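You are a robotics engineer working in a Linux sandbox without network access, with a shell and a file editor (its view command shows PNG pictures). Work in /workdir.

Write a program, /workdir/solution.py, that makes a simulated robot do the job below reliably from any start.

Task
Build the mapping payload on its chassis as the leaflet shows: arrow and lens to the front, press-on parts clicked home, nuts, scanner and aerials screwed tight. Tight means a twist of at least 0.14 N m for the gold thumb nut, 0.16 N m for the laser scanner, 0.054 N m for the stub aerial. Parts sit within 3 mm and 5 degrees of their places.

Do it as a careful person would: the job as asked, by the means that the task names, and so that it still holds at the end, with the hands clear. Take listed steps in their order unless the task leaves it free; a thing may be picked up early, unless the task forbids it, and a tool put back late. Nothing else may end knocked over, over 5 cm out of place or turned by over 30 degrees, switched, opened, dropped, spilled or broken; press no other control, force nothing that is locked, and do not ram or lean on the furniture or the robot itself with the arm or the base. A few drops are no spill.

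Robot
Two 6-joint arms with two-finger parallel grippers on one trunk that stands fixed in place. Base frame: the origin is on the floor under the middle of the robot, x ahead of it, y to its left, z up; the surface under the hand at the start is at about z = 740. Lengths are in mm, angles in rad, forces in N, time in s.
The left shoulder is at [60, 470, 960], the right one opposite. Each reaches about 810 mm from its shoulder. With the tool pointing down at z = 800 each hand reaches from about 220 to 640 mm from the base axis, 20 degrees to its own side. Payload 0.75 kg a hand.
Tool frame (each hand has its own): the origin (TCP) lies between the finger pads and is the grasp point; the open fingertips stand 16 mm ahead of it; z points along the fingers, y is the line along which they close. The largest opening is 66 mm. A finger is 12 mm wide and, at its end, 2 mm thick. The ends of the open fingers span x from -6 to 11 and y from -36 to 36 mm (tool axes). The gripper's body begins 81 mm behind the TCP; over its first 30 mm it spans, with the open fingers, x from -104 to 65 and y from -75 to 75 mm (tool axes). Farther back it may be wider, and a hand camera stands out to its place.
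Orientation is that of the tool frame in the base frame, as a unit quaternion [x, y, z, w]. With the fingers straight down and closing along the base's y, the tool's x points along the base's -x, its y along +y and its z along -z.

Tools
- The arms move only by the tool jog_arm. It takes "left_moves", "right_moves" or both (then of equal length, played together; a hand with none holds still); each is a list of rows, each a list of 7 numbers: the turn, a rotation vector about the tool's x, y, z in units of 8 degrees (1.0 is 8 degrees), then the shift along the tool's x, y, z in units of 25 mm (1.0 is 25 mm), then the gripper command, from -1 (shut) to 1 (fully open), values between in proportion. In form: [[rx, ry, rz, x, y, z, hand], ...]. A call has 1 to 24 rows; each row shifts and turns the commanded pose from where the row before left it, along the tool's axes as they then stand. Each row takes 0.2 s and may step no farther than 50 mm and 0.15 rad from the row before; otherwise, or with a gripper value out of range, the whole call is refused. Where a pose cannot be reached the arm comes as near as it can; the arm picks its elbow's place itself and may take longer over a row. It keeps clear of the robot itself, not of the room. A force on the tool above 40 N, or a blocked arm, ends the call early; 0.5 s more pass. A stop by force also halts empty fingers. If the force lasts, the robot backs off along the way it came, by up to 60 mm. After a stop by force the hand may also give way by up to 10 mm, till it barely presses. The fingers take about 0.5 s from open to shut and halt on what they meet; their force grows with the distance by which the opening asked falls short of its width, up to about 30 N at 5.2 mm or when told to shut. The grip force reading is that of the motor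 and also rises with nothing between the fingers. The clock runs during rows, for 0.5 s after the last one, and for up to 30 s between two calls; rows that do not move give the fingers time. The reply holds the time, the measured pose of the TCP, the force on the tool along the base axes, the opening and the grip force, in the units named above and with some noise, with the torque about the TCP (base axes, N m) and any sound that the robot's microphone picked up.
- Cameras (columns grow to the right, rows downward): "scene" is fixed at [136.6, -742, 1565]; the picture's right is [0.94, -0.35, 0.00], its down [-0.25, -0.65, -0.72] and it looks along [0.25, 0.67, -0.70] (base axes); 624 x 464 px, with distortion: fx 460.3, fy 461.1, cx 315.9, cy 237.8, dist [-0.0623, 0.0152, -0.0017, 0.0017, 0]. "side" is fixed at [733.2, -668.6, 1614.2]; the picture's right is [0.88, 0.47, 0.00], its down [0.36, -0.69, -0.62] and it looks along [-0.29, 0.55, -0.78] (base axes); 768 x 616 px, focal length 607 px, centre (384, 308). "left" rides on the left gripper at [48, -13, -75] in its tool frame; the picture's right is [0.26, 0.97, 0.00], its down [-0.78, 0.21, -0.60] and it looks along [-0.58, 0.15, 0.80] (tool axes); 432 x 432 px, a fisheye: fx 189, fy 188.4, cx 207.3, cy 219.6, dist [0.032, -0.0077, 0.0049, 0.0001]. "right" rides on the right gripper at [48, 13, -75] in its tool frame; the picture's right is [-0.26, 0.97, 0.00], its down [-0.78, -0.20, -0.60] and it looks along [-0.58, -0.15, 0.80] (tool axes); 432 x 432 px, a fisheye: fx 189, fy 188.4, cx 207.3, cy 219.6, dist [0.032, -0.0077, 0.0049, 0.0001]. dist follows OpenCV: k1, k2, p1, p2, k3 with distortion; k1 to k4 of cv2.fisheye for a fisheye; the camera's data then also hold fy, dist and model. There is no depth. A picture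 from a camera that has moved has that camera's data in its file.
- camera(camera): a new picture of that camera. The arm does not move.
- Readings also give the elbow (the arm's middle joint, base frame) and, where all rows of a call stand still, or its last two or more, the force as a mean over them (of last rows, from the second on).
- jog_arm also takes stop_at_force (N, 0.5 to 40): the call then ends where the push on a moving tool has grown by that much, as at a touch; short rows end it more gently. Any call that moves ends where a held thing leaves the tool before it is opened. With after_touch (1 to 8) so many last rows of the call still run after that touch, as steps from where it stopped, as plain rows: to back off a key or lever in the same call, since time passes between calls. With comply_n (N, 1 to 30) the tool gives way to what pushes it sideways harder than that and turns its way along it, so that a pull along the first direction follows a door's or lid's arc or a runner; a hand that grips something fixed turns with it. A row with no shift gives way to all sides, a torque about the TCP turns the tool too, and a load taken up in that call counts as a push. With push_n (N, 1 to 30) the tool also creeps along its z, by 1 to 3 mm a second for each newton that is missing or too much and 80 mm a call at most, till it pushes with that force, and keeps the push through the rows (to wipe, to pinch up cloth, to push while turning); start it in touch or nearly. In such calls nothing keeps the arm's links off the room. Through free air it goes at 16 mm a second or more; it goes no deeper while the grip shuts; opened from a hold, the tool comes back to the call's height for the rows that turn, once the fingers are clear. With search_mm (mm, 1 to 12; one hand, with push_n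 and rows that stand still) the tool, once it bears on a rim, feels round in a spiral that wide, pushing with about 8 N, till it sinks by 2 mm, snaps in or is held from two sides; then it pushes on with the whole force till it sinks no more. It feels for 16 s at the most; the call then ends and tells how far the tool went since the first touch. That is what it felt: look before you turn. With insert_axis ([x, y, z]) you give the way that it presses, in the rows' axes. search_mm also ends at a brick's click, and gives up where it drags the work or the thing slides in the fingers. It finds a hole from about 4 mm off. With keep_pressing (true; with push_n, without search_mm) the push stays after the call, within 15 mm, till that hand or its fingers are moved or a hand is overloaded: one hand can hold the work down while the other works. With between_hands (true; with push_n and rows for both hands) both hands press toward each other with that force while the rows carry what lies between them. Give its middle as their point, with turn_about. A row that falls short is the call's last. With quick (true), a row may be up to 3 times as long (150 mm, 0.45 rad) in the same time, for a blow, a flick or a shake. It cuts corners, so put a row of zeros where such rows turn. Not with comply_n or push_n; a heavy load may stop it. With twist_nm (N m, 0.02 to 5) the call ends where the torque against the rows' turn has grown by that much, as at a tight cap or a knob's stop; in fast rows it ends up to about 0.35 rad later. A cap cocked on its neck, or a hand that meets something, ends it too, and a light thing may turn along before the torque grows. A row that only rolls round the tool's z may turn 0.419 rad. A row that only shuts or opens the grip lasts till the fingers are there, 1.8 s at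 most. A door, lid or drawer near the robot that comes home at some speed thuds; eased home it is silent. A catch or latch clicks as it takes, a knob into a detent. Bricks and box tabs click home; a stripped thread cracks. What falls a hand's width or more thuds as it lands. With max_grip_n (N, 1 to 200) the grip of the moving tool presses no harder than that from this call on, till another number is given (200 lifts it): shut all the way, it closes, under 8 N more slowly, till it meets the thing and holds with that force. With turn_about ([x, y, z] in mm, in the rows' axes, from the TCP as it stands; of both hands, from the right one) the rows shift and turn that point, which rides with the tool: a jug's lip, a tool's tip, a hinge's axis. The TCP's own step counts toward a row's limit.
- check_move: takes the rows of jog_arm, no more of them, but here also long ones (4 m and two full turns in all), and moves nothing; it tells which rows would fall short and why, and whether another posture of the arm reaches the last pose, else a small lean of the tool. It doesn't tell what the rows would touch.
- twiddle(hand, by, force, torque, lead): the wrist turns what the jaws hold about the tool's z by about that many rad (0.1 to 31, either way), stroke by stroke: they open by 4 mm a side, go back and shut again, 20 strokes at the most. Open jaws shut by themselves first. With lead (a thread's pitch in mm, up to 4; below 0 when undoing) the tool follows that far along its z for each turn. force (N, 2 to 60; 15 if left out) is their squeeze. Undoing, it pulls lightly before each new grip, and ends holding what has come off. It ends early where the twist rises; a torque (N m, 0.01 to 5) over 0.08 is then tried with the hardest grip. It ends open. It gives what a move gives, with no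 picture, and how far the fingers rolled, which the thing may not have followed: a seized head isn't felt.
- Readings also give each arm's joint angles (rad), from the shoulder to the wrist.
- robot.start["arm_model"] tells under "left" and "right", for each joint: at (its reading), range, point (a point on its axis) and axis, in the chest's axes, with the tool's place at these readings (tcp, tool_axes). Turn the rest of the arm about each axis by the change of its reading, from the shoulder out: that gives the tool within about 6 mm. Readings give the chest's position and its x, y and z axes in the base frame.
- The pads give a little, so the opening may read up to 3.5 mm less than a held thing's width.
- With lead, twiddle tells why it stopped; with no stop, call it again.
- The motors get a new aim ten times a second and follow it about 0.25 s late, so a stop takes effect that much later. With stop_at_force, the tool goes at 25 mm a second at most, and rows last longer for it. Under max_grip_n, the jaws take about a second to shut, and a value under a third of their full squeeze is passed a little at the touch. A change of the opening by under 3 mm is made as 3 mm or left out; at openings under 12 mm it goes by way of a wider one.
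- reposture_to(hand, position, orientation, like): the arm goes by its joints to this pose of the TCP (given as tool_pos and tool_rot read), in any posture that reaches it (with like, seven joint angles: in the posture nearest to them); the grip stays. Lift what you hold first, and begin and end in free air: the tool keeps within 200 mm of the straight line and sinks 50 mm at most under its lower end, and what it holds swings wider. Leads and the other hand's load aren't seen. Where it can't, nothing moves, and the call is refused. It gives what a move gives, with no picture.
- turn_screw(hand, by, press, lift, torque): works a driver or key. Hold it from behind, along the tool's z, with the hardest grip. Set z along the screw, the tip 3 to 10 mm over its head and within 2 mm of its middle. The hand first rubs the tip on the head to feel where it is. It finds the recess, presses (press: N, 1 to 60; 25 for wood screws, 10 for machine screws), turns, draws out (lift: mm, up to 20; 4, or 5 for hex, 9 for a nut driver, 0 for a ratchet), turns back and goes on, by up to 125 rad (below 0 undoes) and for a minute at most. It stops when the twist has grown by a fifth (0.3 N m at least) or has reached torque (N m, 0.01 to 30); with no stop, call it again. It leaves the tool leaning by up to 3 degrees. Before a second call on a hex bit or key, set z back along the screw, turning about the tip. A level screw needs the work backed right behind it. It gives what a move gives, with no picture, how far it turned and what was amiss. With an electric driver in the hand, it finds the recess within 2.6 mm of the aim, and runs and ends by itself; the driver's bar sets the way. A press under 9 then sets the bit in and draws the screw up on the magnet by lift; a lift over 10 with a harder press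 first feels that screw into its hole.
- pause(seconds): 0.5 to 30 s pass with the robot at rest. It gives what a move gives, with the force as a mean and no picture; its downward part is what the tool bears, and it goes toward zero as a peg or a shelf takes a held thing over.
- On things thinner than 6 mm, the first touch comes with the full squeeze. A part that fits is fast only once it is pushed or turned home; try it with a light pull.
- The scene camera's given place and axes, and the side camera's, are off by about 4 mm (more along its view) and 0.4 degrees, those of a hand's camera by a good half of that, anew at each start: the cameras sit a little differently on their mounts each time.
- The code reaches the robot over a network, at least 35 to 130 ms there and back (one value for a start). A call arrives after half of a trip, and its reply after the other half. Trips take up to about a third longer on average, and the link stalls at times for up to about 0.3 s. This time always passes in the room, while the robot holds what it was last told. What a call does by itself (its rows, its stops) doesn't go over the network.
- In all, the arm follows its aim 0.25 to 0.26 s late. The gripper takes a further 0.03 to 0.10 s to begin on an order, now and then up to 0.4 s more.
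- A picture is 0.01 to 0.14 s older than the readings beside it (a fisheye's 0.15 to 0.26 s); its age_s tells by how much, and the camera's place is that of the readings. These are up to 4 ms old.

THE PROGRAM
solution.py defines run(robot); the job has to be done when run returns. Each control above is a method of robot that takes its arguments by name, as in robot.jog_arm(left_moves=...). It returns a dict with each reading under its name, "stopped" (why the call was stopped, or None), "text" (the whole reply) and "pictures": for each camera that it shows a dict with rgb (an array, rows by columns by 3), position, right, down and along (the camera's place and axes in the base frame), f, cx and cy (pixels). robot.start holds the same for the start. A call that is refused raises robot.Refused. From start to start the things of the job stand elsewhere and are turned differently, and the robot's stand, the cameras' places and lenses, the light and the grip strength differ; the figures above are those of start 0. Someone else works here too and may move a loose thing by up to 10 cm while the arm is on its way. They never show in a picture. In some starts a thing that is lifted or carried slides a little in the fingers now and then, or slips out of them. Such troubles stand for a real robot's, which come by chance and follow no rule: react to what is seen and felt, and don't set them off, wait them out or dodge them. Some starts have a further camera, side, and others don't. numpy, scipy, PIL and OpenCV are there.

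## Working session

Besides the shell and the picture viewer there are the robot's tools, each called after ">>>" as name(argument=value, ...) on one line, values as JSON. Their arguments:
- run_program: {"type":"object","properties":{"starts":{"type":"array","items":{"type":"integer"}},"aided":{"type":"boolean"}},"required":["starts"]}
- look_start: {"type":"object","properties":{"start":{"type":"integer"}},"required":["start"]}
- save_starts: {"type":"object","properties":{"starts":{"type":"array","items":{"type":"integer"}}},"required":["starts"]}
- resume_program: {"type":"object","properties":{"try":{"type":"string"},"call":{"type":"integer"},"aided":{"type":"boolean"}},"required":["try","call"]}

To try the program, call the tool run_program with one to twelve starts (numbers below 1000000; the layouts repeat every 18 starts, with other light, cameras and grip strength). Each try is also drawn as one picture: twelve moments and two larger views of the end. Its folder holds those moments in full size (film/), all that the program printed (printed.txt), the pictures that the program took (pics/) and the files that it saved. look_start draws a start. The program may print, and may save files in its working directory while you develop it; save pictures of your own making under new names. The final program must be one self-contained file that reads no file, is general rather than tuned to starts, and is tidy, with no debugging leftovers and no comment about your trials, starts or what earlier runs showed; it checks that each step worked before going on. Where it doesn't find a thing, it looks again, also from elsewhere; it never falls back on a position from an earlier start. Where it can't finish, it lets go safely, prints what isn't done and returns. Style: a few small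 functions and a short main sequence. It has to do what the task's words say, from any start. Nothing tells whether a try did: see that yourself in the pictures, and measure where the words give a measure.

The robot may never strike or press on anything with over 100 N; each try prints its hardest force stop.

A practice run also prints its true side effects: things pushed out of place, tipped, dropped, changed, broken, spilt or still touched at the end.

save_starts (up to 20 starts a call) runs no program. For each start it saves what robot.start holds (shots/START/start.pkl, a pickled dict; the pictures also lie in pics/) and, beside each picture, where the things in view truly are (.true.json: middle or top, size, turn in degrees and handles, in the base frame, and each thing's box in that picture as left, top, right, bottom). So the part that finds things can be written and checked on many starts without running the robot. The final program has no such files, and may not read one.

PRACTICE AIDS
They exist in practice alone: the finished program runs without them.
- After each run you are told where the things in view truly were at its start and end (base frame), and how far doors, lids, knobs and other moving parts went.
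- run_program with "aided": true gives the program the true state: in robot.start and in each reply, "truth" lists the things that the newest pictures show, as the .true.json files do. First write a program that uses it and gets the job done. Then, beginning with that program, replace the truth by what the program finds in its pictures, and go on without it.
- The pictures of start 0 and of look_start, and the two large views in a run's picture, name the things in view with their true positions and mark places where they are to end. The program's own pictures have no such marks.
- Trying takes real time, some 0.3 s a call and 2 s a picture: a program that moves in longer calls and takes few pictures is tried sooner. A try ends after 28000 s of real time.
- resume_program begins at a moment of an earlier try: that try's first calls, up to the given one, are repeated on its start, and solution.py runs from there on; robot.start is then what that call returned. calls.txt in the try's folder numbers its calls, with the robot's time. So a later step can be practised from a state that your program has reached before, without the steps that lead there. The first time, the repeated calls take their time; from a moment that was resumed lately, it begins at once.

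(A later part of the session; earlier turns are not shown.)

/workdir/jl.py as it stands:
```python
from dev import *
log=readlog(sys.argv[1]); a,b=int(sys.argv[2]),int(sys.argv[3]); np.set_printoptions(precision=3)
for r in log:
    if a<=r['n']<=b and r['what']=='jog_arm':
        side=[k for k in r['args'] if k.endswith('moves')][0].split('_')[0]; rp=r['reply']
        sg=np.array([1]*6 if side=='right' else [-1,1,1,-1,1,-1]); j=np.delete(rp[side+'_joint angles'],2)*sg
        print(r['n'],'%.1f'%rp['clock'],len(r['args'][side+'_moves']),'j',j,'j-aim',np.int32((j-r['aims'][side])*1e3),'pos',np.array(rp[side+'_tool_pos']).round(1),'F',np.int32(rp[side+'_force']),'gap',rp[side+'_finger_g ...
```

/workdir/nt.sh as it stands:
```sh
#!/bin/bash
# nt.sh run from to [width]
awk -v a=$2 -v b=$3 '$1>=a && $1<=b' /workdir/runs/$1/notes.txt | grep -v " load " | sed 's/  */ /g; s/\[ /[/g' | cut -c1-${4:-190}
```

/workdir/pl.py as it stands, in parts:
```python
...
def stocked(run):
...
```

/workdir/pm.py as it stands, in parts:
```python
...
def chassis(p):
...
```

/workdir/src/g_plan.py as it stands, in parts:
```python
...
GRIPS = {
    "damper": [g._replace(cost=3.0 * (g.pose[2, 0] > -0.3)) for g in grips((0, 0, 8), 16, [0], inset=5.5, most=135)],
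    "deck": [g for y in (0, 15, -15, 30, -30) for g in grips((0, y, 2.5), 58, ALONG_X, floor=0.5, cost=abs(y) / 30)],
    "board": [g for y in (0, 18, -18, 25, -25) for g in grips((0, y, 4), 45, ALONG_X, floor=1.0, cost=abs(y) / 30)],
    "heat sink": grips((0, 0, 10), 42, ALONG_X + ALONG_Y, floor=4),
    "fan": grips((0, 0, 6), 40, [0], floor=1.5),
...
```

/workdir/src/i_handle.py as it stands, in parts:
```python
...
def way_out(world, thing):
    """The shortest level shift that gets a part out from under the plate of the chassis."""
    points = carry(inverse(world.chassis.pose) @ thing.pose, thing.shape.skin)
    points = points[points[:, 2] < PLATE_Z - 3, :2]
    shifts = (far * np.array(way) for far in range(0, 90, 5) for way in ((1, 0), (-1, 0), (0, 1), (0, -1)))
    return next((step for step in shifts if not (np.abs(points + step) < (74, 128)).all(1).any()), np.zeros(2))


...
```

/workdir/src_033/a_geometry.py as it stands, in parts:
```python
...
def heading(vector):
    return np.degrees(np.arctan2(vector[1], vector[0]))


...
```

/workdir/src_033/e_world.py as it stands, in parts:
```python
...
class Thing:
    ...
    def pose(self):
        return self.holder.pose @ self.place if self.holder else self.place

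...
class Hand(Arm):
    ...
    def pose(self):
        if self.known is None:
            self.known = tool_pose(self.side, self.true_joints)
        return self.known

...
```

```bash
cd /workdir && cat src/g_plan.py
```

```text
# ----------------------------------------------------------------------------
# Planning: which arm takes a part, by which grip, and by way of which spots
# ----------------------------------------------------------------------------

Grip = collections.namedtuple("Grip", "pose width cost")
Hold = collections.namedtuple("Hold", "hand grip part stroke", defaults=[0])
Leg = collections.namedtuple("Leg", "cost take put last")
DOWN = turn("y", 180)
REGRIP = 3.0


def grips(spot, width, azimuths, floor=None, inset=4.5, most=55, cost=0.0):
    """Grips on a spot of a part, closing along y turned by each azimuth, leaning by up to most degrees.

    The fingertips go inset beyond the spot or, given a floor, down to that height on the part."""
    out = []
    for azimuth, lean in itertools.product(azimuths, range(-most, most + 1, 5)):
        sine, cosine = abs(np.sin(np.radians(lean))), np.cos(np.radians(lean))
        depth = inset if floor is None else (spot[2] - floor - 5 * sine) / cosine
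        out.append(Grip(shift(*spot) @ turn("z", azimuth) @ turn("y", lean) @ DOWN @ shift(*(depth * UP - TIP)), width, cost))
    return out


ALONG_X, ALONG_Y, ALL_ROUND = (90, 270), (0, 180), range(0, 360, 10)
GRIPS = {
    "damper": [g._replace(cost=3.0 * (g.pose[2, 0] > -0.3)) for g in grips((0, 0, 8), 16, [0], inset=5.5, most=135)],
    "deck": [g for y in (0, 15, -15, 30, -30) for g in grips((0, y, 2.5), 58, ALONG_X, floor=0.5, cost=abs(y) / 30)],
    "board": [g for y in (0, 18, -18, 25, -25) for g in grips((0, y, 4), 45, ALONG_X, floor=1.0, cost=abs(y) / 30)],
    "heat sink": grips((0, 0, 10), 42, ALONG_X + ALONG_Y, floor=4),
    "fan": grips((0, 0, 6), 40, [0], floor=1.5),
    "motion sensor": grips((0, 0, 13), 22, ALONG_X, floor=7) + grips((0, 0, 13), 20, ALONG_Y, floor=7),
    "camera": grips((0, 0, 20), 22, ALONG_Y, floor=13) + grips((-8.2, 0, 18), 40.4, ALONG_X, most=135, cost=0.3),
    "bridge": [g for y in (0, 15, -15, 30, -30) for g in grips((0, y, 44), 48, ALONG_X, inset=4, cost=abs(y) / 30)],
    "nut": grips((0, 0, 9), 20, [0], floor=4.5),
    "scanner": grips((0, 0, 45), 56, [0], inset=5),
    "marker": grips((0, 0, 12), 18, [0]),
    "drive": [g for z in (28, 35) for g in grips((-1.5, 0, z), 34, ALONG_Y, inset=4, most=135)] + grips((0, 0, 35), 12, ALONG_X),
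    "aerial": [g for z, width in ((32, 13.5), (48, 10), (58, 9.4), (68, 8.8)) for g in grips((0, 0, z), width, [0], most=60, cost=(z - 32) / 14)],
}


def rough_grips(thing):
    """Grips from any side that are good enough to bring a part to a better spot."""
    if thing.kind == "deck":
        return [g for y in DECK_STUDS for azimuth in ALL_ROUND
                for g in grips((0, y, 28), 4.6, [azimuth], inset=12, cost=3 * np.sin(np.radians(azimuth)) ** 2)]
    if thing.kind == "bridge" and thing.pose[2, 2] > 0.9:
        return grips((0, 0, 50), 9.4, ALL_ROUND, floor=46.5)
    out, azimuths = [], np.array(ALL_ROUND) + heading(thing.pose[:3, np.abs(thing.pose[2, :3]).argmin()])
    outlines = np.array([carry(turn("z", -azimuth) @ thing.pose, thing.shape.points) for azimuth in azimuths])
    widths = np.ptp(outlines[..., 1], axis=1)
    askew = widths - np.min([np.roll(widths, k) for k in range(-4, 5)], axis=0)
    for azimuth, low, high, excess in zip(azimuths, outlines.min(1), outlines.max(1), askew):
        floors = {low[2] + 1.5: 0, high[2] - 7: 0.4, high[2] - 5: 1.5}
        for floor, offset in itertools.product(floors, (0, 0.2, -0.2)) if high[1] - low[1] < 57 else ():
            spot = np.r_[(low + high)[:2] / 2, floor + 3] + [offset * (high[0] - low[0]), 0, 0]
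            out += grips(carry(turn("z", azimuth), spot), high[1] - low[1], [azimuth], floor, cost=3 * abs(offset) + floors[floor] + excess / 4)
    return [grip._replace(pose=inverse(thing.pose) @ grip.pose) for grip in out]


def variants(kind):
    period = SYMMETRY.get(kind, 360) or 15
    return np.array([turn("z", angle) for angle in range(0, 360, period)])


class Field:
    """A shape's distances on a grid, to look many points up at once."""

    def __init__(self, shape, step):
        self.low, self.step = (shape.low - 12).astype(np.float32), step
        xs, ys, zs = (np.arange(a, b + 12, step) for a, b in zip(self.low, shape.high))
        plane = np.stack(np.meshgrid(0, ys, zs, indexing="ij"), -1).reshape(-1, 3)
        self.values = np.array([shape.distance(plane + [x, 0, 0]).reshape(len(ys), -1) for x in xs], np.float32)

    def __call__(self, points):
        cells = ((points - self.low) / self.step + 0.5).astype(np.int16).clip(0, np.array(self.values.shape, np.int16) - 1)
        return self.values[cells[..., 0], cells[..., 1], cells[..., 2]]


@functools.lru_cache(None)
def hand_fields():
    solids = hand_shape("right", 0).solids
    return Field(Shape(solids[0:4:2]), 1.0), Field(Shape(solids[4:]), 3.0)


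def room(side, tools, gaps, points):
    """How near the hand comes to any of the points, for each tool pose and opening."""
    finger, body = hand_fields()
    found = np.full(len(tools), 12.0)
    for first in range(0, len(tools) * (len(points) > 0), 64):
        some = slice(first, first + 64)
        local = (points - tools[some, None, :3, 3]).astype(np.float32) @ tools[some, :3, :3].astype(np.float32)
        local[..., 1] *= 1 if side == "right" else -1
        found[some] = body(local).min(1) - 3
        local[..., 1] = np.abs(local[..., 1]) - gaps[some, None] / 2
        found[some] = np.minimum(found[some], finger(local).min(1))
    return found


def corners(side, tools, gaps):
    """The corners of a hand for each tool pose and opening, and which of them are on the fingers."""
    shut, ajar = hand_shape(side, 0).points, hand_shape(side, 1).points
    return (shut + gaps[:, None, None] * (ajar - shut)) @ tools[:, :3, :3].swapaxes(1, 2) + tools[:, None, :3, 3], shut[:, 2] > -60


def above_table(side, tools, gaps):
    """How far the fingertips stay above the table, and the rest of the hand off the table and the robot's body."""
    points, fingers = corners(side, tools, gaps)
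    x, _, z = np.moveaxis(points, -1, 0)
    off_body = np.maximum(x - 195, z - 850 - 300 * (np.abs(tools[:, 1, 3:]) > 330))
    return z[:, fingers].min(1) - TABLE_Z, np.minimum(np.where(fingers, np.inf, z - TABLE_Z), off_body + 3).min(1)


def headroom(side, tools, gaps, relief):
    """How far the corners of a hand stay above the broad faces of a relief."""
    points, fingers = corners(side, tools, gaps)
    return (points[..., 2] - relief(points) - 3 * ~fingers).min(1)


def relief_of(world, near, but):
    """Looks up the tops of what stands about a spot, less 2 mm all round."""
    scene = [(thing.shape, thing.pose) for thing in world.known if thing is not but and not thing.holder]
    tops = from_above(scene, near + lattice(200, 161))[0].reshape(161, 161)
    tops = np.pad(cv2.erode(np.where(tops > TABLE_Z, tops, 0), np.ones((3, 3))), 1)
    return lambda points: tops[tuple(np.moveaxis(((points - near)[..., :2] / 2.5 + 81.5).astype(int).clip(0, 162), -1, 0))]


def obstacles(world, near, but, reach=230):
    """Points on all that stands about a spot, the nearest closest together."""
    points = np.vstack([carry(t.pose, t.shape.skin) for t in world.known if t is not but and not t.holder])
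    away = norm((points - near)[:, :2])
    points, away = points[away < reach], away[away < reach]
    cells = np.c_[away < 55, (points / np.where(away < 55, 2.0, 6.0)[:, None]).round()]
    return points[np.unique(cells, axis=0, return_index=True)[1]]


def strain(hand, tools, caution):
    """The cost of tool poses to the arm: infinite out of reach, high when stretched or leaning far."""
    joints = solve(hand.side, tools) - hand.errors[OFFSETS]
    lean = np.arccos(np.clip(-tools[..., 2, 2], -1, 1))
    return np.where(leeway(joints) > 0, 0.6 * lean ** 2 + 1.2 * np.exp(-leeway(joints) / caution), np.inf)


def clear_of(some, points, slack, least):
    """Those of some grips that keep clear of points on the part itself."""
    poses, widths, _ = (np.array(column) for column in zip(*some))
    return list(itertools.compress(some, np.minimum(*(room(side, poses, widths + slack, points) for side in SHOULDER)) > least))


@functools.lru_cache(None)
def firm_grips(kind):
    return clear_of(GRIPS[kind], SHAPES[kind].skin, 6, 1)


class Station:
    """A pose of a part, with the cost of holding it there for each arm and grip; after setbacks, other grips get a chance."""

    caution = 0.15

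    def __init__(self, world, thing, pose, slack=14, rough=None):
        self.world, self.thing, self.pose, self.checked = world, thing, pose, False
        self.grips = rough or firm_grips(thing.kind)
        self.parts = pose[None] if rough else pose @ variants(thing.kind)
        poses, widths, costs = (np.array(column) for column in zip(*self.grips))
        self.tools = (self.parts[:, None] @ poses).reshape(-1, 4, 4)
        self.gaps = np.tile(np.minimum(widths + slack, 66), len(self.parts))
        self.each = np.full((2, len(self.tools)), np.inf)
        for each, hand in zip(self.each, world.hands):
            free = np.flatnonzero((self.tools[:, 2, 2] < -0.4) & (norm(self.tools[:, :3, 3] - HAND * self.tools[:, :3, 2] - SHOULDER[hand.side]) < 606))
            if len(free):
                tips, body = above_table(hand.side, self.tools[free], self.gaps[free])
                near = np.where((tips > 0.2) & (body > 3), np.exp(-(body.clip(3) - 3) / 5), np.inf)
                each[free] = strain(hand, self.tools[free], self.caution) + near + costs[free % len(costs)] / 2
        self.each += 0.5 * thing.setbacks * world.whims.random(self.each.shape)

    @property
    def cost(self):
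        return self.each.reshape(2, len(self.parts), -1).min(1)

    def check(self):
        """Adds what it costs to come near other things."""
        middle = carry(self.pose, self.thing.shape.centre)
        points, relief = obstacles(self.world, middle, self.thing), relief_of(self.world, middle, self.thing)
        for costs, hand in zip(self.each, self.world.hands):
            free = np.isfinite(costs)
            poses = hand.side, self.tools[free], self.gaps[free]
            left = np.minimum(room(*poses, points), headroom(*poses, relief))
            costs[free] += np.where(left > -1.2, 3 * np.exp(-left / 2.5) + 8 * (left < 0.4), np.inf)
        self.checked = True
        return self

    def hold(self, arm, grip):
        variant = self.each[arm].reshape(len(self.parts), -1)[:, grip].argmin()
        return Hold(self.world.hands[arm], self.grips[grip], self.parts[variant])


class Turning(Station):
    """The seat of a threaded part: a grip is the better there, the longer the clockwise stroke that it allows."""

    caution = 0.3

    def check(self):
        each = super().check().each.reshape(2, len(self.parts), -1)
        joints = np.array([solve(side, self.tools) for side in SHOULDER]).reshape(*each.shape, 6)
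        steps = np.abs(joints - np.roll(joints, 1, axis=1))
        each += np.where(steps.max(-1) < 0.75, steps @ [8, 8, 4, 3, 3, 0], np.inf)
        strokes = np.arange(2, 17)
        worst = np.maximum.accumulate([np.roll(each, k, axis=1) for k in range(17)])[strokes]
        totals = worst + 16 / strokes[:, None, None, None]
        self.each, self.strokes = totals.min(0).reshape(2, -1), 15 * strokes[totals.argmin(0)]
        return self

    def hold(self, arm, grip):
        variant = self.each[arm].reshape(len(self.parts), -1)[:, grip].argmin()
        return super().hold(arm, grip)._replace(stroke=self.strokes[arm, variant, grip])


def on_table(world, points, margin):
    low, high = world.table
    return ((points[..., :2] > np.add(low, margin)) & (points[..., :2] < np.subtract(high, margin))).all(-1)


def free_spots(world, thing):
    """A few open spots of the table: good for the left arm, for the right one, and for both."""
    spots = np.array(list(itertools.product(range(240, 601, 20), range(-440, 441, 20))), float)
    spots = spots[on_table(world, spots, 25 + thing.shape.radius / 2)]
    points = obstacles(world, np.zeros(3), thing, np.inf)
    tree = cKDTree(points[:, :2])
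    size = np.sort(thing.shape.high - thing.shape.low)[1] / 2
    opening = np.minimum(tree.query(spots)[0] - size, 110)
    misses = [np.abs(norm(spots - shoulder[:2]) - 450) for shoulder in SHOULDER.values()]
    chosen = []
    for miss in (np.maximum(*misses), *misses):
        score = np.where(opening > 18, opening - 0.7 * miss, -np.inf)
        for _ in range(3):
            for spot in chosen:
                score[norm(spots - spot) < 55] = -np.inf
            if np.isfinite(score.max()):
                chosen.append(spots[score.argmax()])
    return chosen, points


def rests(world, thing):
    """Poses on open spots of the table, where the part can be put down and taken anew."""
    spots, points = free_spots(world, thing)
    ways = [turn("z", yaw) for yaw in range(0, SYMMETRY.get(thing.kind, 360) or 1, 30)]
    if thing.pose[2, 2] < 0.7:
        lying = shift(*-thing.centre[:2], -carry(thing.pose, thing.shape.points)[:, 2].min()) @ thing.pose
        ways += [turn("z", yaw) @ lying for yaw in range(0, 360, 30)]
    poses = [shift(*spot, TABLE_Z) @ way for spot, way in itertools.product(spots, ways)]
    low, high = thing.shape.low - 14, thing.shape.high + 14
    return [pose for pose in poses for local in [carry(inverse(pose), points)]
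            if not ((local > low) & (local < high)).all(1).any() and on_table(world, carry(pose, thing.shape.points), 12).all()]


def lowest(costs):
    return np.unravel_index(costs.argmin(), costs.shape)


def onward(stations, goal):
    """For each station: the cost from there to the goal, with a further regrip at most, and the stations that this leans on."""
    costs = np.array([station.cost for station in stations])
    direct = (costs + goal.cost).min((1, 2))
    second = costs + direct[:, None, None] + REGRIP
    by_second = (costs + second.min(0)).reshape(len(costs), -1)
    helpers = second.argmin(0).ravel()[by_second.argmin(1)]
    leaning = [[station, stations[k]] if far < near else [station] for station, k, far, near in zip(stations, helpers, by_second.min(1), direct)]
    return np.minimum(direct, by_second.min(1)), leaning


def first_leg(start, puts, stations, goal, limit):
    """The cheapest way to take the part and put it on one of the stations, if it costs less than limit in all."""
    while True:
        costs, leaning = onward(stations, goal)
        totals = start.cost + np.array([put.cost for put in puts]) + costs[:, None, None] + REGRIP
        index, arm, grip = lowest(totals)
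        unchecked = [station for station in [puts[index], *leaning[index]] if not station.checked]
        if totals.min() >= limit:
            return None
        if not unchecked:
            return Leg(totals.min(), start.hold(arm, grip), puts[index].hold(arm, grip), False)
        unchecked[0].check()


def plan(world, thing, goal, direct=True):
    """The first leg of the cheapest way of a part to its seat; unless it may be direct, that leg ends on the table."""
    start = Station(world, thing, thing.pose).check()
    best = lowest(start.cost + goal.cost)
    leg = Leg((start.cost + goal.cost)[best] if direct else np.inf, start.hold(*best), goal.hold(*best), True)
    stations = [Station(world, thing, pose) for pose in rests(world, thing)] if leg.cost > REGRIP + goal.cost.min() + 0.5 else []
    if stations:
        leg = first_leg(start, stations, stations, goal, leg.cost) or leg
    rough = rough_grips(thing) if stations and start.cost.min() > 2.5 else []
    if rough:
        costs = Station(world, thing, thing.pose, 9, rough).check().cost.min(0)
        rough = [rough[k] for k in np.argsort(costs)[:12]]
        alike = [s for s in stations if s.pose[2, :3] @ thing.pose[2, :3] > 0.85]
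        puts = [Station(world, thing, s.pose, 12, rough) for s in stations]
        for put, station in zip(puts, stations):
            put.each += 1.5 if station in alike else np.inf
        leg = first_leg(Station(world, thing, thing.pose, 9, rough).check(), puts, stations, goal, leg.cost) or leg
    return leg
```

```bash
cd /workdir && cat ed.py; cat plall.sh; cat pl*.py | head -60; ls v/w_*.pkl | head -30; cp -r src src_037
```

```text
def sub(f,a,b,n=1):
    p='/workdir/src/'+f+'.py'; t=open(p).read(); assert t.count(a)>=1 and (n==0 or t.count(a)==n),(f,t.count(a),a[:60]); open(p,'w').write(t.replace(a,b))
#!/bin/bash
echo 032_start18 032_start19 029_start2 032_start21 032_start22 032_start41 032_start24 032_start25 029_start8 029_start9 032_start46 029_start11 032_start30 029_start13 032_start32 032_start33 029_start16 032_start35 | xargs -P2 -n3 python3 pl.py 2>&1 | sort -k1.2n
"""offline planning through the whole job on surveyed worlds: pl.py run..."""
from sv2 import *
def lean(T): return np.degrees(np.arccos(-T[2,2]))
def stocked(run):
    f='v/w_%s.pkl'%run
    if not os.path.exists(f):
        w,pics=surveyed(run); take_stock(w,pics); w.robot=None
        class P(pickle.Pickler):
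            def persistent_id(s,o):
                if isinstance(o,R): return ('robot',)
                if isinstance(o,Shape): return ('shape','nut')
                if isinstance(o,type) and o.__name__ in('World','Hand','Thing'): return ('class',o.__name__)
        with open(f,'wb') as g: P(g).dump((0,w,{}))
    return load(R(),f)[0]
if __name__=='__main__':
  for run in sys.argv[1:]:
    w=stocked(run); t0=time.time(); out=[]
    for st in JOB:
        base=next(p for p in w.things if p.kind==st.base); seat=base.pose@st.seat
        x=min([p for p in w.things if p.kind==st.kind and p not in w.built],key=lambda p:norm(p.centre-seat[:3,3]))
        g=(Turning if st.kind in THREADS else Station)(w,x,seat,8).check(); txt=''
        for _ in range(5):
            leg=plan(w,x,g); txt+='%s%.0f>%.0f '%(leg.take.hand.side[0],lean(leg.take.part@leg.take.grip.pose),lean(leg.put.part@leg.put.grip.pose))
            if _==0: cost=leg.cost
            if leg.last or not np.isfinite(leg.cost): break
            x.place=leg.put.part
        if cost>float(os.environ.get('C',8.5)): out.append('%s(%.0f,%.0f) %s=%.0f'%(st.kind[:4],*x.pose[:2,3],txt if np.isfinite(cost) else '',cost))
        x.place=seat; w.built.append(x)
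    print('L%d'%(int(run.split('start')[1])%18),'%.0fs'%(time.time()-t0),'; '.join(out),flush=True)
import numpy as np, cv2
COL=[(200,0,0),(0,140,0),(0,0,220),(0,150,200),(180,0,180),(150,150,0),(0,0,0),(120,120,120)]
def panel(series,w=400,h=260,title='',line=True):
    im=np.full((h,w,3),255,np.uint8)
    xs=np.concatenate([np.asarray(s[0],float) for s in series]); ys=np.concatenate([np.asarray(s[1],float) for s in series])
    x0,x1,y0,y1=np.nanmin(xs),np.nanmax(xs),np.nanmin(ys),np.nanmax(ys); x1+=1e-9; y1+=1e-9
    f=lambda x,y:(int(45+(x-x0)/(x1-x0)*(w-55)),int(h-22-(y-y0)/(y1-y0)*(h-42)))
    def ticks(a,b):
        st=10**np.floor(np.log10((b-a)/2.5)); st*=[k for k in (1,2,5,10) if (b-a)/st/k<=7][0]; return np.arange(np.ceil(a/st),np.floor(b/st)+1)*st
    for t in ticks(x0,x1): cv2.line(im,f(t,y0),f(t,y1),(225,)*3); cv2.putText(im,'%g'%round(t,6),(f(t,y0)[0]-10,h-6),0,.38,(0,0,0))
    for t in ticks(y0,y1): cv2.line(im,f(x0,t),f(x1,t),(225,)*3); cv2.putText(im,'%g'%round(t,6),(2,f(x0,t)[1]+4),0,.38,(0,0,0))
    for i,s in enumerate(series):
        P=[f(a,b) for a,b in zip(s[0],s[1]) if np.isfinite(b)]
        for p in P: cv2.circle(im,p,2,COL[i%8],-1)
        if line:
            for p,q in zip(P,P[1:]): cv2.line(im,p,q,COL[i%8],1,cv2.LINE_AA)
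    cv2.putText(im,title,(50,13),0,.45,(0,0,0)); return im
def grid(ims,n,path='v/m.png'):
    h=max(i.shape[0] for i in ims); w=max(i.shape[1] for i in ims)
    ims=[np.pad(i,((0,h-i.shape[0]),(0,w-i.shape[1]),(0,0))) for i in ims]; ims+=[ims[0]*0]*(-len(ims)%n)
    cv2.imwrite(path,np.vstack([np.hstack(ims[i:i+n]) for i in range(0,len(ims),n)]))
v/w_029_start11.pkl
v/w_029_start13.pkl
v/w_029_start16.pkl
v/w_029_start2.pkl
v/w_029_start8.pkl
v/w_029_start9.pkl
v/w_032_start18.pkl
v/w_032_start19.pkl
v/w_032_start21.pkl
v/w_032_start22.pkl
v/w_032_start24.pkl
v/w_032_start25.pkl
v/w_032_start30.pkl
v/w_032_start32.pkl
v/w_032_start33.pkl
v/w_032_start35.pkl
v/w_032_start41.pkl
v/w_032_start46.pkl
```

```bash
cd /workdir && cat src/f_find.py
```

```text
# ----------------------------------------------------------------------------
# Finding things: a shape is drawn in many poses and compared with the picture
# ----------------------------------------------------------------------------

Find = collections.namedtuple("Find", "score pose")
SURE = 0.38
MIRRORING = ("nut",)  # A flat metal top shows the lamps instead of its colour in some views.
FIXTURES = {"rack": shift(17.3, -274.6), "cradle": shift(97.8, 284.3)}
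STOCK = [["leaflet", "bridge", "deck", "scanner"],
         ["board", "heat sink", "fan", "drive", "motion sensor", "camera"] + ["aerial"] * 2 + ["damper"] * 4 + ["nut"] * 2 + ["marker"] * 2]


def density(colours, paints, shade):
    """The odds of colours (points by anything by 3) for lit paints as against any colour, allowing for shade and gleam."""
    tone = paints[:, :3]
    scatter = (shade ** 2 * tone[:, :, None] * tone[:, None] + (70 * paints[:, 3, None, None]) ** 2
               + (3.5 + 0.025 * norm(tone))[:, None, None] ** 2 * np.eye(3))
    root = np.linalg.cholesky(np.linalg.inv(scatter))
    misses = (colours - tone[:, None]).astype(np.float32) @ root.astype(np.float32)
    gleam = (150 * paints[:, 3:, None] * root.sum(1, keepdims=True)).astype(np.float32)
    plain, gleaming = ((1 + (each ** 2).sum(-1) / 6) ** -4.5 for each in (misses, misses - gleam))
    return np.linalg.det(root)[:, None].astype(np.float32) * (2.4e5 * plain + 0.6e5 * gleaming)


def evidence(own, explained):
    """What a colour tells for a new thing, from its odds for that thing and for what is known."""
    return np.log((0.75 * own + 0.25 + 0.01 * explained) / (1 + 0.1 * explained))


class Sight:
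    """A picture, with the odds for each pixel that it shows what is known to be there."""

    def __init__(self, picture, scene, edge=150):
        self.picture = picture
        self.pixels, self.rays = picture.grid(3)
        _, thing, _, _, paint = cast(scene[-2:] + [off_table(edge)], picture.pose[:3, 3], self.rays)
        hidden = (thing >= 0) | (paint[:, 3] >= 1) | ~picture.shows(self.pixels, 6).ravel()
        table = density(picture.even.reshape(1, -1, 3), np.array([[*(0.95 * np.array(TABLE[:3])), 0.08]]), 0.2)
        self.layers = np.dstack([table.reshape(picture.rgb.shape[:2]), ~self.enlarged(hidden)]).astype(np.float32)
        self.explain(scene[:-2])

    def enlarged(self, mask):
        mask = mask.reshape(self.pixels.shape[:2]).astype(np.uint8)
        return cv2.dilate(cv2.resize(mask, self.picture.rgb.shape[1::-1], interpolation=cv2.INTER_NEAREST), np.ones((5, 5))) > 0

    def explain(self, scene, hiding=False):
        """Allows for the colours of further things, and for what they may be hiding."""
        _, thing, _, _, paint = cast(scene, self.picture.pose[:3, 3], self.rays)
        for each in np.unique(paint[thing >= 0], axis=0):
            mask = self.enlarged((thing >= 0) & (paint == each).all(1))
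            odds = density(self.picture.even[mask][None], each[None] * [0.9, 0.9, 0.9, 1], 0.3)[0]
            self.layers[mask, 0] = np.maximum(self.layers[mask, 0], 6 * odds + (3000 if tuple(each) == PRINT else 10))
        if hiding:
            self.layers[self.enlarged(thing >= 0), 1] = 0

    def read(self, points):
        """At each point: the colour, the odds that it is explained, and whether it is open to view."""
        pixels = self.picture.project(points)
        explained, open_to_view = np.moveaxis(self.picture.colours(pixels, self.layers), -1, 0)
        return self.picture.colours(pixels, self.picture.even), explained, open_to_view

    def worth(self, points):
        """How well points can be seen: the more the nearer and the steeper."""
        sight = self.picture.pose[:3, 3] - points
        return self.read(points)[2] * (300 * sight[..., 2] / (sight ** 2).sum(-1)) ** 2

    def match(self, shape, pose, offsets, cells=22):
        """The best of some shifts of a pose; the score is the evidence for the thing, summed over its face in mm2."""
        eye = self.picture.pose[:3, 3]
        ahead = unit(carry(pose, shape.centre) - eye)
        across = unit(np.cross(ahead, pose[:3, np.argmax(shape.high - shape.low)] + 0.01))
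        axes = np.array([across, np.cross(ahead, across)])
        corners = carry(pose, shape.points) - eye
        seen = corners @ axes.T / (corners @ ahead)[:, None]
        step = np.sqrt(np.ptp(seen, axis=0).prod()) / cells
        grid = np.stack(np.meshgrid(*(np.arange(a - 2 * step, b + 2.5 * step, step) for a, b in zip(seen.min(0), seen.max(0)))), -1)
        rays = unit(ahead + grid.reshape(-1, 2) @ axes)
        depth, thing, _, normal, paint = cast([(shape, pose)], eye, rays)
        hit = thing == 0
        if not hit.any():
            return Find(-np.inf, pose)
        rim = ~hit & (cv2.dilate(hit.reshape(grid.shape[:2]).astype(np.uint8), np.ones((5, 5))).ravel() > 0)
        points = eye + np.vstack([rays[hit] * depth[hit, None], rays[rim] * depth[hit].mean()])
        colours, explained, open_to_view = self.read(points[:, None] + offsets)
        count = hit.sum()
        own = density(colours[:count], np.c_[lit(paint, normal), paint[:, 3]][hit], 0.27)
        votes = np.vstack([evidence(own, explained[:count]), np.log((1 + explained[count:]) / (6 + explained[count:]))])
        scores = (votes * open_to_view).sum(0) * (step * depth[hit].mean()) ** 2
        return Find(scores.max(), shift(*offsets[scores.argmax()]) @ pose)


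def lattice(reach, count):
    """Level shifts on a square grid."""
    ticks = np.linspace(-reach, reach, count)
    return np.array(list(itertools.product(ticks, ticks, [0])))


@functools.lru_cache(None)
def attitudes(kind):
    """The ways in which a kind can rest on a level spot, the usual one first."""
    shape = SHAPES[kind]
    hull = ConvexHull(shape.points)
    middle = np.average(shape.centres, 0, [ConvexHull(solid.points).volume for solid in shape.solids])
    heights = -(hull.equations[:, :3] @ middle + hull.equations[:, 3])
    found = [LYING.get(kind, np.eye(4))]
    for down in [-UP, *np.eye(3), *-np.eye(3)]:
        near = hull.equations[:, :3] @ down > 0.85
        normal = hull.equations[near, :3][np.argmin(heights[near] - 0.3 * hull.equations[near, :3] @ down)] if near.any() else -found[0][2, :3]
        period = SYMMETRY.get(kind, 360)
        if all(abs(normal[2] + other[2, 2]) > 0.3 or (period and abs(normal[2]) < 0.95 and abs(wrapped(heading(normal) - heading(-other[2]), period)) > 20)
               for other in found):
            pose = np.eye(4)
            pose[:3, :3] = Rotation.align_vectors([-UP], [normal])[0].as_matrix()
            found.append(shift(z=-carry(pose, shape.points)[:, 2].min()) @ pose)
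    return [shift(*-carry(pose, shape.centre)[:2]) @ pose for pose in found]


def from_above(scene, spots):
    """The top of a scene over some spots: its height and its paint."""
    eye = np.array([400, 0, 1e5])
    depth, thing, _, _, paint = cast(scene, eye, unit(np.c_[spots[:, :2], np.full(len(spots), TABLE_Z)] - eye))
    return np.where(thing >= 0, eye[2] - np.sqrt(np.where(thing >= 0, depth, 1e5) ** 2 - norm(spots[:, :2] - eye[:2]) ** 2), TABLE_Z), paint


def suspects(sights, ground, kind, attitude, count):
    """The spots of the ground, a grid of points, where the pictures show most of a kind's colours."""
    shape = SHAPES[kind]
    step = shape.radius / 12
    tops, paints = from_above([(shape, shift(400, 0, TABLE_Z) @ attitude)], lattice(shape.radius, 25) + [400, 0, 0])
    own = tops > TABLE_Z
    paints, shares = np.unique(paints[own], axis=0, return_counts=True)
    points = ground + (np.median(tops[own]) - TABLE_Z) * UP
    total, weight = np.full(ground.shape[:2], -0.1), np.full(ground.shape[:2], 0.1)
    for sight in sights:
        colours, explained, _ = sight.read(points)
        odd, worth = explained < 300, sight.worth(points)
        odds = np.zeros(odd.shape)
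        odds[odd] = shares @ density(np.tile(colours[odd], (len(paints), 1, 1)), paints, 0.27) / shares.sum()
        total += worth * evidence(odds + 0.7, explained).clip(-1)
        weight += worth
    size = np.sqrt(own.sum()) * step / 4
    scores = cv2.GaussianBlur(total / weight, (0, 0), 0.3 * size)
    peaks = (scores == cv2.dilate(scores, np.ones((int(size) + 3,) * 2))) & (scores > (-0.97 if kind in MIRRORING else -0.5))
    return ground[peaks][np.argsort(-scores[peaks])[:count]]


def best_sights(sights, point, radius, count=3):
    around = (point + lattice(0.6 * radius, 3))[None]
    return sorted(sights, key=lambda sight: -sight.worth(around).mean() ** 0.5 * sight.read(around)[2].mean() ** 3)[:count]


def posed(sights, kind, spot, way):
    """The few poses near a spot of the ground that suit the colours of the pictures best, for one way to rest."""
    shape = SHAPES[kind]
    count, overall = (6, max) if kind in MIRRORING else (3, np.mean)
    sights = best_sights(sights, spot + 10 * UP, shape.radius, count)
    reach, finds = 5 + 0.3 * shape.radius, []
    period = (SYMMETRY.get(kind, 360) or 1) if abs(way[2, 2]) > 0.95 else 360
    yaws = range(-20, 21, 5) if kind == "leaflet" else range(0, period, 15)
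    for find in best([sights[0].match(shape, shift(*spot) @ turn("z", yaw) @ way, lattice(reach, 7), 11) for yaw in yaws], 4):
        score, pose = sights[0].match(shape, find.pose, lattice(reach / 4, 5))
        finds.append(Find(overall([score] + [sight.match(shape, pose, lattice(3, 3)).score for sight in sights[1:]]), pose))
    return best(finds, 4)


def best(finds, count=1):
    return sorted(finds, key=lambda find: -find.score)[:count]


def fitted(world, sights, thing, pose, learn=True):
    """Fits a thing that was found at a pose to the edges in the best pictures of it; tells how well it fits."""
    propped = thing.kind == "deck" or carry(pose, thing.shape.points)[:, 2].min() > TABLE_Z + 1
    world.reset(thing, pose, spread(5, 4, 5, 7) if propped else spread(4, 0.5, 0.7, 8))
    qualities = []
    for sight in best_sights(sights, thing.centre, thing.shape.radius):
        with world.recalled(sight.picture):
            qualities.append(world.fit(sight.picture, thing, learn=learn))
    thing.lost = not learn
    return (max(qualities) + np.mean(qualities)) / 2


def judged(world, sights, thing, spot, ways):
    """How a thing lies at a spot, if it is there at all and not another of its kind; the score is by its edges and its colours.

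    The first way to rest and the usual one are likelier than the others."""
    area, finds = thing.shape.radius ** 2, []
    if any(other.kind == thing.kind and norm((other.centre - spot)[:2]) < 12 for other in world.known):
        return Find(0, None)
    for way in ways:
        rare = max(way[2, :3] @ likely[2, :3] for likely in (ways[0], attitudes(thing.kind)[0])) < 0.8
        finds += [Find(0.1 * score / area - 0.08 * rare, pose) for score, pose in posed(sights, thing.kind, spot, way)[:2 if len(ways) > 1 else 3]]
    return best([Find(max(score, -0.15) + fitted(world, sights, thing, pose, False), pose) for score, pose in best(finds, 3 + len(ways))])[0]


def candidates(world, sights, ground, thing, ways, count):
    """The likeliest poses of a thing anywhere on the ground, no two of them in one place."""
    shape, chosen = thing.shape, []
    rough = [posed(sights, thing.kind, spot, ways[0])[0] for spot in suspects(sights, ground, thing.kind, ways[0], count + 8)]
    spots = [under(ground, carry(find.pose, shape.centre)) for find in best(rough, count + 3)]
    for find in best([judged(world, sights, thing, spot, ways) for spot in spots], len(spots)):
        if find.score > SURE and all(norm(carry(find.pose, shape.centre) - carry(other.pose, shape.centre)) > 14 for other in chosen):
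            chosen.append(find)
    return chosen


def grid_of(low, high):
    return np.stack(np.meshgrid(*(np.arange(a, b, 4.0) for a, b in zip(low, high)), [TABLE_Z], indexing="ij"), -1)[:, :, 0]


def table_edges(sights):
    """The corners of the green table top, as far as it is within reach."""
    spots = grid_of((170, -760), (860, 760))
    green, seen = np.zeros(spots.shape[:2]), np.zeros(spots.shape[:2])
    for sight in sights:
        worth = sight.worth(spots)
        green += worth * sight.picture.colours(sight.picture.project(spots), sight.picture.table)
        seen += worth
    xs, ys = spots[green.sum(1) > 0.3 * seen.sum(1), 0, 0], spots[0, green.sum(0) > 0.45 * seen.sum(0), 1]
    return (xs.min() + 4, ys.min() + 28), (xs.max(), ys.max() - 28)


def ground_of(world, near=(0, 0), reach=np.inf):
    """A grid over the table and over what stands on it."""
    spots = grid_of(*np.clip([np.subtract(near[:2], reach), np.add(near[:2], reach)], *world.table))
    tops, _ = from_above([(thing.shape, thing.pose) for thing in world.known if not thing.holder], spots.reshape(-1, 3))
    spots[..., 2] = cv2.medianBlur(tops.reshape(spots.shape[:2]).astype(np.float32), 3)
    return spots


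def under(ground, point):
    """The spot of the ground under a point."""
    spots = ground.reshape(-1, 3)
    return np.r_[point[:2], spots[norm(spots[:, :2] - point[:2]).argmin(), 2]]


def sights_of(world, pictures):
    sights = []
    for picture in pictures:
        with world.recalled(picture):
            sights.append(Sight(picture, world.scene(picture.hand), world.table[0][0] if world.table else 150))
    return sights


def usual_ways(kind):
    """How a kind rests at the start; the long deck may lie propped on something."""
    props = [shift(z=6), shift(z=12), shift(z=10) @ turn("y", 19), shift(z=10) @ turn("y", -19)] * (kind == "deck")
    return attitudes(kind)[:1] + props


def take_stock(world, pictures):
    """Finds all the things in pictures of the whole table, the plainest first, and each on what was found before."""
    for kind, place in FIXTURES.items():
        world.attach(world.add(kind), world.chassis, place, spread(1, 0.2, 0.1, 0.3))
    world.table = table_edges(sights_of(world, pictures))
    sights = sights_of(world, pictures)
    for kinds in STOCK:
        ground = ground_of(world)
        for kind, count in collections.Counter(kinds).items():
            things = [world.add(kind) for _ in range(count)]
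            for thing, find in zip(things, candidates(world, sights, ground, things[0], usual_ways(kind), count)):
                note(world, "found", kind, find.score, find.pose[:3, 3])
                fitted(world, sights, thing, find.pose)
                for sight in sights:
                    sight.explain([(thing.shape, thing.pose)], hiding=kind == "deck")
```

```bash
cd /workdir && cat > wo.py <<'E'
from pl import *
for run in "032_start18 032_start19 029_start2 032_start21 032_start22 032_start41 032_start24 032_start25 029_start8 029_start9 032_start46 029_start11 032_start30 029_start13 032_start32 032_start33 029_start16 032_start35".split():
    w=stocked(run); out=[]
    for x in w.things:
        if x.kind in GRIPS and not x.lost and way_out(w,x).any(): out.append((x.kind,np.int32(x.centre-w.chassis.pose[:3,3]),way_out(w,x),int(heading(x.pose[:3,1]))))
    print(int(run.split('start')[1])%18,out)
E
python3 wo.py; ./nt.sh 034_start73 330 356 200; ./nt.sh 034_start73 384 470 160 | grep -v "load\|look\|sweep" | head -40
```

```text
0 []
1 [('deck', array([ 61, 119,  37], dtype=int32), array([ 0, 40]), 173)]
2 []
3 [('marker', array([-76,  46,  18], dtype=int32), array([-10,   0]), 90)]
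4 []
5 []
6 []
7 []
8 []
9 []
10 []
11 []
12 [('deck', array([122, 202,  40], dtype=int32), array([ 0, 20]), -115)]
13 []
14 []
15 []
16 []
17 []
330 498s look 0.58 0.51 [-0.18 0.07 -0.12] TRUE [486 -146 777] d[-3 -3 -1] yaw -6(-69) tilt 0(0) foot 766
330 498s CHECKPOINT step4 call 330
337 508s inspect deck 0.65 TRUE [564 70 779] d[0 -4 0] yaw -6(-1) tilt 0(0) foot 748
337 508s PLAN deck 8.08 left False [0.28 -0.65 -0.71] [-0.35 -0.61 -0.71] [300. 20. 740.]
352 536s at deck left miss [-0.01 -0.78 1.95] q 0.53
355 542s SETBACK the left arm was held up
356 544s ** None stopped in row 8 (left hand): the arm was blocked; the commanded pose is now the measured one
389 594s inspect deck 0.74 TRUE [296 53 771] d[-2 -2 1] yaw 48(-0) tilt 0(0) foot 740
389 594s PLAN deck 3.44 right True [-0. 0. -1.] [0. 0. -1.] [502.64 -52.67 783.02]
401 620s at deck right miss [-0.69 -0.19 0.03] q 0.58
404 623s held 0.59 [-1.01 -0.15 -0.16 -0.19 0. 0.2 ] gap 57.60 of 58
413 638s land [0.19 0.14] -0.15
420 644s jiggle [-0.51 -0.12 -0.39] [10. 8.3 15.5]
424 648s misfit 1.02 0.12 TRUE [505 -50 814] d[-3 -3 -1] yaw -90(-0) tilt 0(0) foot 782
425 648s CHECKPOINT step5 call 425
435 669s inspect board 1.14 TRUE [685 318 748] d[0 -3 0] yaw 123(-1) tilt 0(0) foot 740
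435 669s PLAN board 4.07 left True [0.34 -0.54 -0.77] [-0. -0.64 -0.77] [501.97 -53.1 786.09]
445 684s at board left miss [-0.63 -0.28 -0.39] q 0.55
448 688s held 0.55 [-0.61 0.02 -0.67 0.29 -0.17 -0.01] gap 44.00 of 45
456 701s land [1.68 0.67] 1.20
461 705s push 6 [-0.19 -0.26 -0.89] [-11.75 10.48 13.49] 0 
462 706s ** snap 
462 706s push 9 [-0.2 0.1 -1.81] [-8.62 9.29 17.61] 1 
466 710s misfit 0.21 0.55 TRUE [505 -50 795] d[-3 -3 -1] yaw 90(-0) tilt 0(0) foot 786
467 710s CHECKPOINT step6 call 467
```

```bash
cd /workdir && cat src/b_parts.py | sed -n 1,125p; cat fv.py | head -30
```

```text
# ----------------------------------------------------------------------------
# The things of the job. A part's frame lies in the middle of its underside and
# is square to the chassis once the part is built in; the front is -x.
# ----------------------------------------------------------------------------

TABLE, ANYTHING = (150, 185, 160, 0.2), (120, 120, 120, 1.0)
GREY, STEEL, BLACK, HOLE = (112, 115, 110, 0.35), (150, 152, 150, 0.6), (42, 45, 42, 0.4), (25, 25, 22, 0.5)
WHITE, GOLD, YELLOW, BEIGE = (215, 222, 210, 0.2), (150, 132, 62, 0.6), (190, 165, 80, 0.3), (200, 200, 165, 0.25)
RED, WINE, ORANGE, WOOD = (170, 62, 58, 0.4), (100, 22, 20, 0.4), (200, 132, 90, 0.35), (132, 114, 69, 0.25)
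PEARL, PRINT = (188, 192, 182, 0.25), (205, 208, 196, 0.7)
BLUE, NAVY, LAMINATE, SLATE = (52, 88, 165, 0.25), (55, 68, 80, 0.3), (48, 72, 55, 0.4), (80, 84, 81, 0.35)

PLATE_Z = 26.0
DAMPER_PINS = [(x, y) for y in (96, -96) for x in (19, -19)]
POSTS = [(-56, 112, 36), (-56, -112, 64)]
AERIAL_STUDS = [(58, 62), (58, -62)]
DECK_STUDS = (56, -56)


def pocket(x, y, size, lengths, z, wall, paint):
    """Four walls round an opening of the given size."""
    sides = [box((size[0] / 2, size[0] / 2 + wall), lengths[1], z, paint).at(turn("z", a)) for a in (0, 180)]
    ends = [box(lengths[0], (size[1] / 2, size[1] / 2 + wall), z, paint).at(turn("z", a)) for a in (0, 180)]
    return [solid.at(shift(x, y)) for solid in sides + ends]


def chassis_shape():
    fittings = (
        [rod(4.4, (0, 5.8), STEEL, x, y, 10) for x, y in DAMPER_PINS]
        + [rod(d, z, GOLD, x, y, 12) for x, y in AERIAL_STUDS for d, z in ((11.7, (0, 3.7)), (6, (3.7, 11)))]
        + [rod(7.5, (0, height), BLACK, x, y, 12) for x, y, height in POSTS]
        + [rod(3, (height, height + 6), STEEL, x, y, 8) for x, y, height in POSTS]
        + pocket(-54, 0, (12.8, 34.8), (12.8, 34.8), (0, 11.7), 3.1, RED)
        + [box((-68, 69), 243.4, (-3.5, 0), GREY)])
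    return Shape([solid.at(shift(z=PLATE_Z)) for solid in fittings], box((-80, 79), 269.4, (0, 8), STEEL))


def deck_shape():
    return Shape(
        box(58, 212, (0, 3), STEEL), [rod(4.6, (3, 61.6), STEEL, 0, y, 10) for y in DECK_STUDS],
        pocket(0, 0, (46, 71.2), (31.8, 21), (3, 7.6), 2.8, BLACK), mark(oblong((14, 19), 50), 3, YELLOW),
        pocket(0, 79, (23, 20.8), (17.9, 16.5), (3, 7.5), 2.5, ORANGE),
        pocket(0, -78, (25, 23), (19.8, 17.9), (3, 7.5), 2.5, WHITE),
        [mark(ring(3.9, 12, x, y), 3, ANYTHING) for x, y in DAMPER_PINS])


def board_shape():
    return Shape(
        box(45, 70, (0, 6.4), LAMINATE), box(23.8, 23.8, (6.4, 9.3), WHITE),
        [box(28, (y - 5, y + 5), (6.4, 9.3), BLACK) for y in (26, -26)], [rod(3.1, (9.3, 16), STEEL, 0, y, 8) for y in (26, -26)],
        [mark(oblong((x - 2, x + 2), (y - 3, y + 3)), 7.7, BEIGE) for x in (18, -18) for y in (-30, -10, 10, 30)])


def sink_shape():
    tabs = [box((20.4, 22.8), (y - 3, y + 3), (2.4, 17.3), WINE).at(turn("z", a)) for y in (15, -15) for a in (0, 90, 180, 270)]
    return Shape(box(45.6, 62, (0, 2.4), WINE), box(39.3, 39.5, (2.4, 13.3), WINE), tabs,
                 [mark(ring(2.2, 10, 0, y), 2.4, ANYTHING) for y in (26, -26)])


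def camera_shape():
    forward = shift(-12, 0, 18) @ turn("y", -90)
    return Shape(box(23.6, 21, (0, 29.6), WHITE), [rod(d, z, BLACK).at(forward) for d, z in ((17, (0, 9)), (18.3, (9, 16.1)))])


def sensor_shape():
    arrow = [mark([(-8.4, 0), (0.2, 6), (0.2, -6)], 19.5, WHITE), mark(oblong((0.2, 7.4), 4.4), 19.5, WHITE)]
    return Shape(box(21.5, 19.6, (0, 19.5), ORANGE), arrow)


def bridge_shape():
    return Shape(box(47.8, 132, (42.2, 45.5), NAVY), rod(9.4, (45.5, 53), STEEL),
                 [rod(14.3, (0, 42.2), NAVY, 0, y) for y in DECK_STUDS], [mark(ring(2.9, 10, 0, y), 45.5, HOLE) for y in DECK_STUDS])


def leaflet_shape():
    lean = turn("y", 29)
    shape = Shape(box((0, 3), 420, (2, 312), PRINT).at(lean), box((0, 190), 420, (0, 2), PRINT))
    shape.skin = np.vstack([shape.skin, carry(lean, list(itertools.product([0], range(-210, 211, 14), range(0, 312, 14))))])
    return shape


SHAPES = {
    "leaflet": leaflet_shape(), "rack": Shape(box(32, 195, (0, 8), WOOD)),
    "cradle": Shape(box(42, 130, (0, 4), WOOD), [box(66, (y - 5, y + 5), (0, 12), WOOD) for y in (70, -70)]),
    "chassis": chassis_shape(), "deck": deck_shape(), "board": board_shape(), "heat sink": sink_shape(),
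    "camera": camera_shape(), "motion sensor": sensor_shape(), "bridge": bridge_shape(),
    "damper": Shape(rod(13.4, (0, 3.2), BLUE), ball(16, 8, BLUE), rod(13.4, (12.7, 16), BLUE), rod(6.5, (16, 21.2), BLUE, count=12),
                    mark(ring(2.5, 10), 0, HOLE).at(turn("x", 180))),
    "fan": Shape(box(39.6, 39.6, (0, 9.8), BLACK), mark(ring(6.8, 16), 10.3, WHITE)),
    "nut": Shape(rod(20, (3.1, 12.3), GOLD, count=24), rod(11, (0, 3.1), GOLD), mark(ring(2.6, 10), 12.3, HOLE)),
    "scanner": Shape(rod(56, (0, 18.3), STEEL, count=36), rod(51.4, (18.3, 41.4), HOLE, count=36),
                     lathe([(27.4, 41.4), (27.4, 48.1), (24.9, 51)], SLATE, count=36)),
    "marker": Shape(ball(18, 12, PEARL), rod(9, (0, 4.5), BLACK)),
    "drive": Shape(box(11, 33.6, (0, 43.7), RED), mark(oblong((21.3, 36.7), 27.5), 5.5, WHITE).at(turn("y", -90))),
    "aerial": Shape(rod(13.5, (0, 9.2), GOLD, count=12), lathe([(6.65, 9.2), (6.65, 38.6), (5.2, 41)], BLACK, count=12),
                    lathe([(5.2, 41), (4.15, 75.4), (2.6, 77)], BLACK, count=12)),
}


@functools.lru_cache(None)
def squashed_damper(gap):
    return Shape([solid.at(np.diag([1, min((gap + 1.3) / 16, 1), 1, 1])) for solid in SHAPES["damper"].solids])


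# The turn about z after which a part looks the same again; 0 for round ones.
SYMMETRY = {"damper": 0, "nut": 0, "scanner": 0, "marker": 0, "aerial": 0, "fan": 90, "board": 180, "heat sink": 180, "bridge": 180,
            "rack": 180, "cradle": 180}

# Parts that come lying on their side: their pose over a spot of the table.
LYING = {
    "damper": shift(-8, 0, 8) @ turn("y", 90),
    "camera": shift(0, -15, 11) @ turn("x", -90),
    "drive": shift(-22, 0, 6) @ turn("y", 90),
}


def off_table(edge):
    """The robot's own stand, and the floor that shows between it and the near edge of the table."""
    return Shape(box((-200, 186), 1400, (700, 836), ANYTHING), box((-200, edge), 1400, (700, TABLE_Z), ANYTHING)), np.eye(4)


# The hand, in its tool frame.
TIP, PAD = np.array([4.0, 0.0, 16.0]), np.array([4.0, 0.0, 11.0])
MOUNT = {side: shift(47.65, 12.6 * sign, -74.65) for side, sign in (("left", -1), ("right", 1))}
MOUNT["left"][:3, :3] = Rotation.from_matrix([[0.2562, -0.7755, -0.577], [0.9666, 0.2055, 0.153], [0, -0.597, 0.8023]]).as_matrix()
"""fv.py run:n[:kind] ...: overlays of fits (red before, green after)"""
from dev import *
import dev
ims=[]; logs={}; o=dict(a.split('=') for a in sys.argv[1:] if '=' in a)
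for a in [a for a in sys.argv[1:] if '=' not in a]:
    run,n,*kind=a.split(':'); log=logs[run]=logs.get(run) or readlog(run)
    ix=[i for i,r in enumerate(log) if r['what']=='fit' and (not kind or r['kind'].startswith(kind[0]))]
    i=min(ix[::-1],key=lambda i:abs((log[i]['shot'] or log[i]['n'])-int(n))); r=log[i]
    c=[x for x in log[:i] if x['what']=='camera' and x['n']==r['shot']][-1]; pic=Picture(c['reply']['pictures'][r['side']]); pic.balance([(shapeof(k),p) for k,p in r['things']]); items=[]
    for col,cam,T in (((0,0,255),r['cam0'],r['before']),((0,255,0),r['cam'],r['after']))[int(o.get('after',0)):]:
        sc=[(SHAPES[k],p) for k,p in r['things']]+[(fingers_shape(round(r['gap']*2)/2),r['tool'])]; j=r['index'] if r['index']>=0 else len(sc)-1
        sc[j]=(squashed_damper(max(round(r['gap']),9)) if r['kind']=='damper' and r['gap']<16 else sc[j][0],T); pic.pose=cam; e=Edges(pic,sc,j,150)
        items.append((carry(r['cam']@inverse(cam)@T,e.points),col))
    sh=sc[j][0]
    ims.append(overlay(pic,[] if 'bare' in o else items,carry(r['after'],sh.centre),float(o.get('half',0)) or sh.radius*1.5+8,int(o.get('n',300)),label='%s:%d %s q%.2f s%.0f'%(run.split('start')[-1],r['shot'],r['kind'],r['q'] or 0,r['surprise'])))
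cols=min(int(o.get('c',4)),len(ims)); ims+=[0*ims[0]]*(-len(ims)%cols)
cv2.imwrite('v/m.png',np.vstack([np.hstack(ims[i:i+cols]) for i in range(0,len(ims),cols)]))
```

```bash
cd /workdir && python3 fv.py 034_start73:333:deck 034_start73:336:deck 034_start73:346:deck 034_start73:352:deck bare=1 half=150 n=420 c=2; python3 jl.py 034_start73 350 358 | cut -c1-220
```

```text
350 535.0 2 j [-0.504  1.117  0.799 -0.745  0.688  1.162] j-aim [ 0 57 -1  2  2  2] pos [623.7  60.1 796.1] F [11 -6 -5] gap 18.4 
351 536.2 3 j [-0.504  1.131  0.808 -0.752  0.681  1.175] j-aim [ 0  1 12  3  1  4] pos [620.6  61.5 784. ] F [-2  0  2] gap 18.4 
353 537.6 2 j [-0.504  1.131  0.81  -0.763  0.681  1.183] j-aim [ 0  1 14 -7  1 12] pos [620.5  61.3 783.9] F [ 1 -1  2] gap 4.0 
354 540.2 10 j [-0.445  1.047  0.979 -0.876  0.658  1.358] j-aim [-2 60  4 -2 -2  9] pos [620.9  97.7 787.3] F [15 -5 -7] gap 4.0 
355 542.0 6 j [-0.445  1.033  0.984 -0.836  0.682  1.307] j-aim [  1 100   8  -2  -5  10] pos [616.9 100.1 789.9] F [ 24 -12 -15] gap 4.4 
356 544.1 9 j [-0.447  1.021  0.984 -0.75   0.752  1.203] j-aim [  0 164  20 -12 -18  35] pos [605.8 105.7 788.3] F [ 2 -1 -1] gap 4.0 
```

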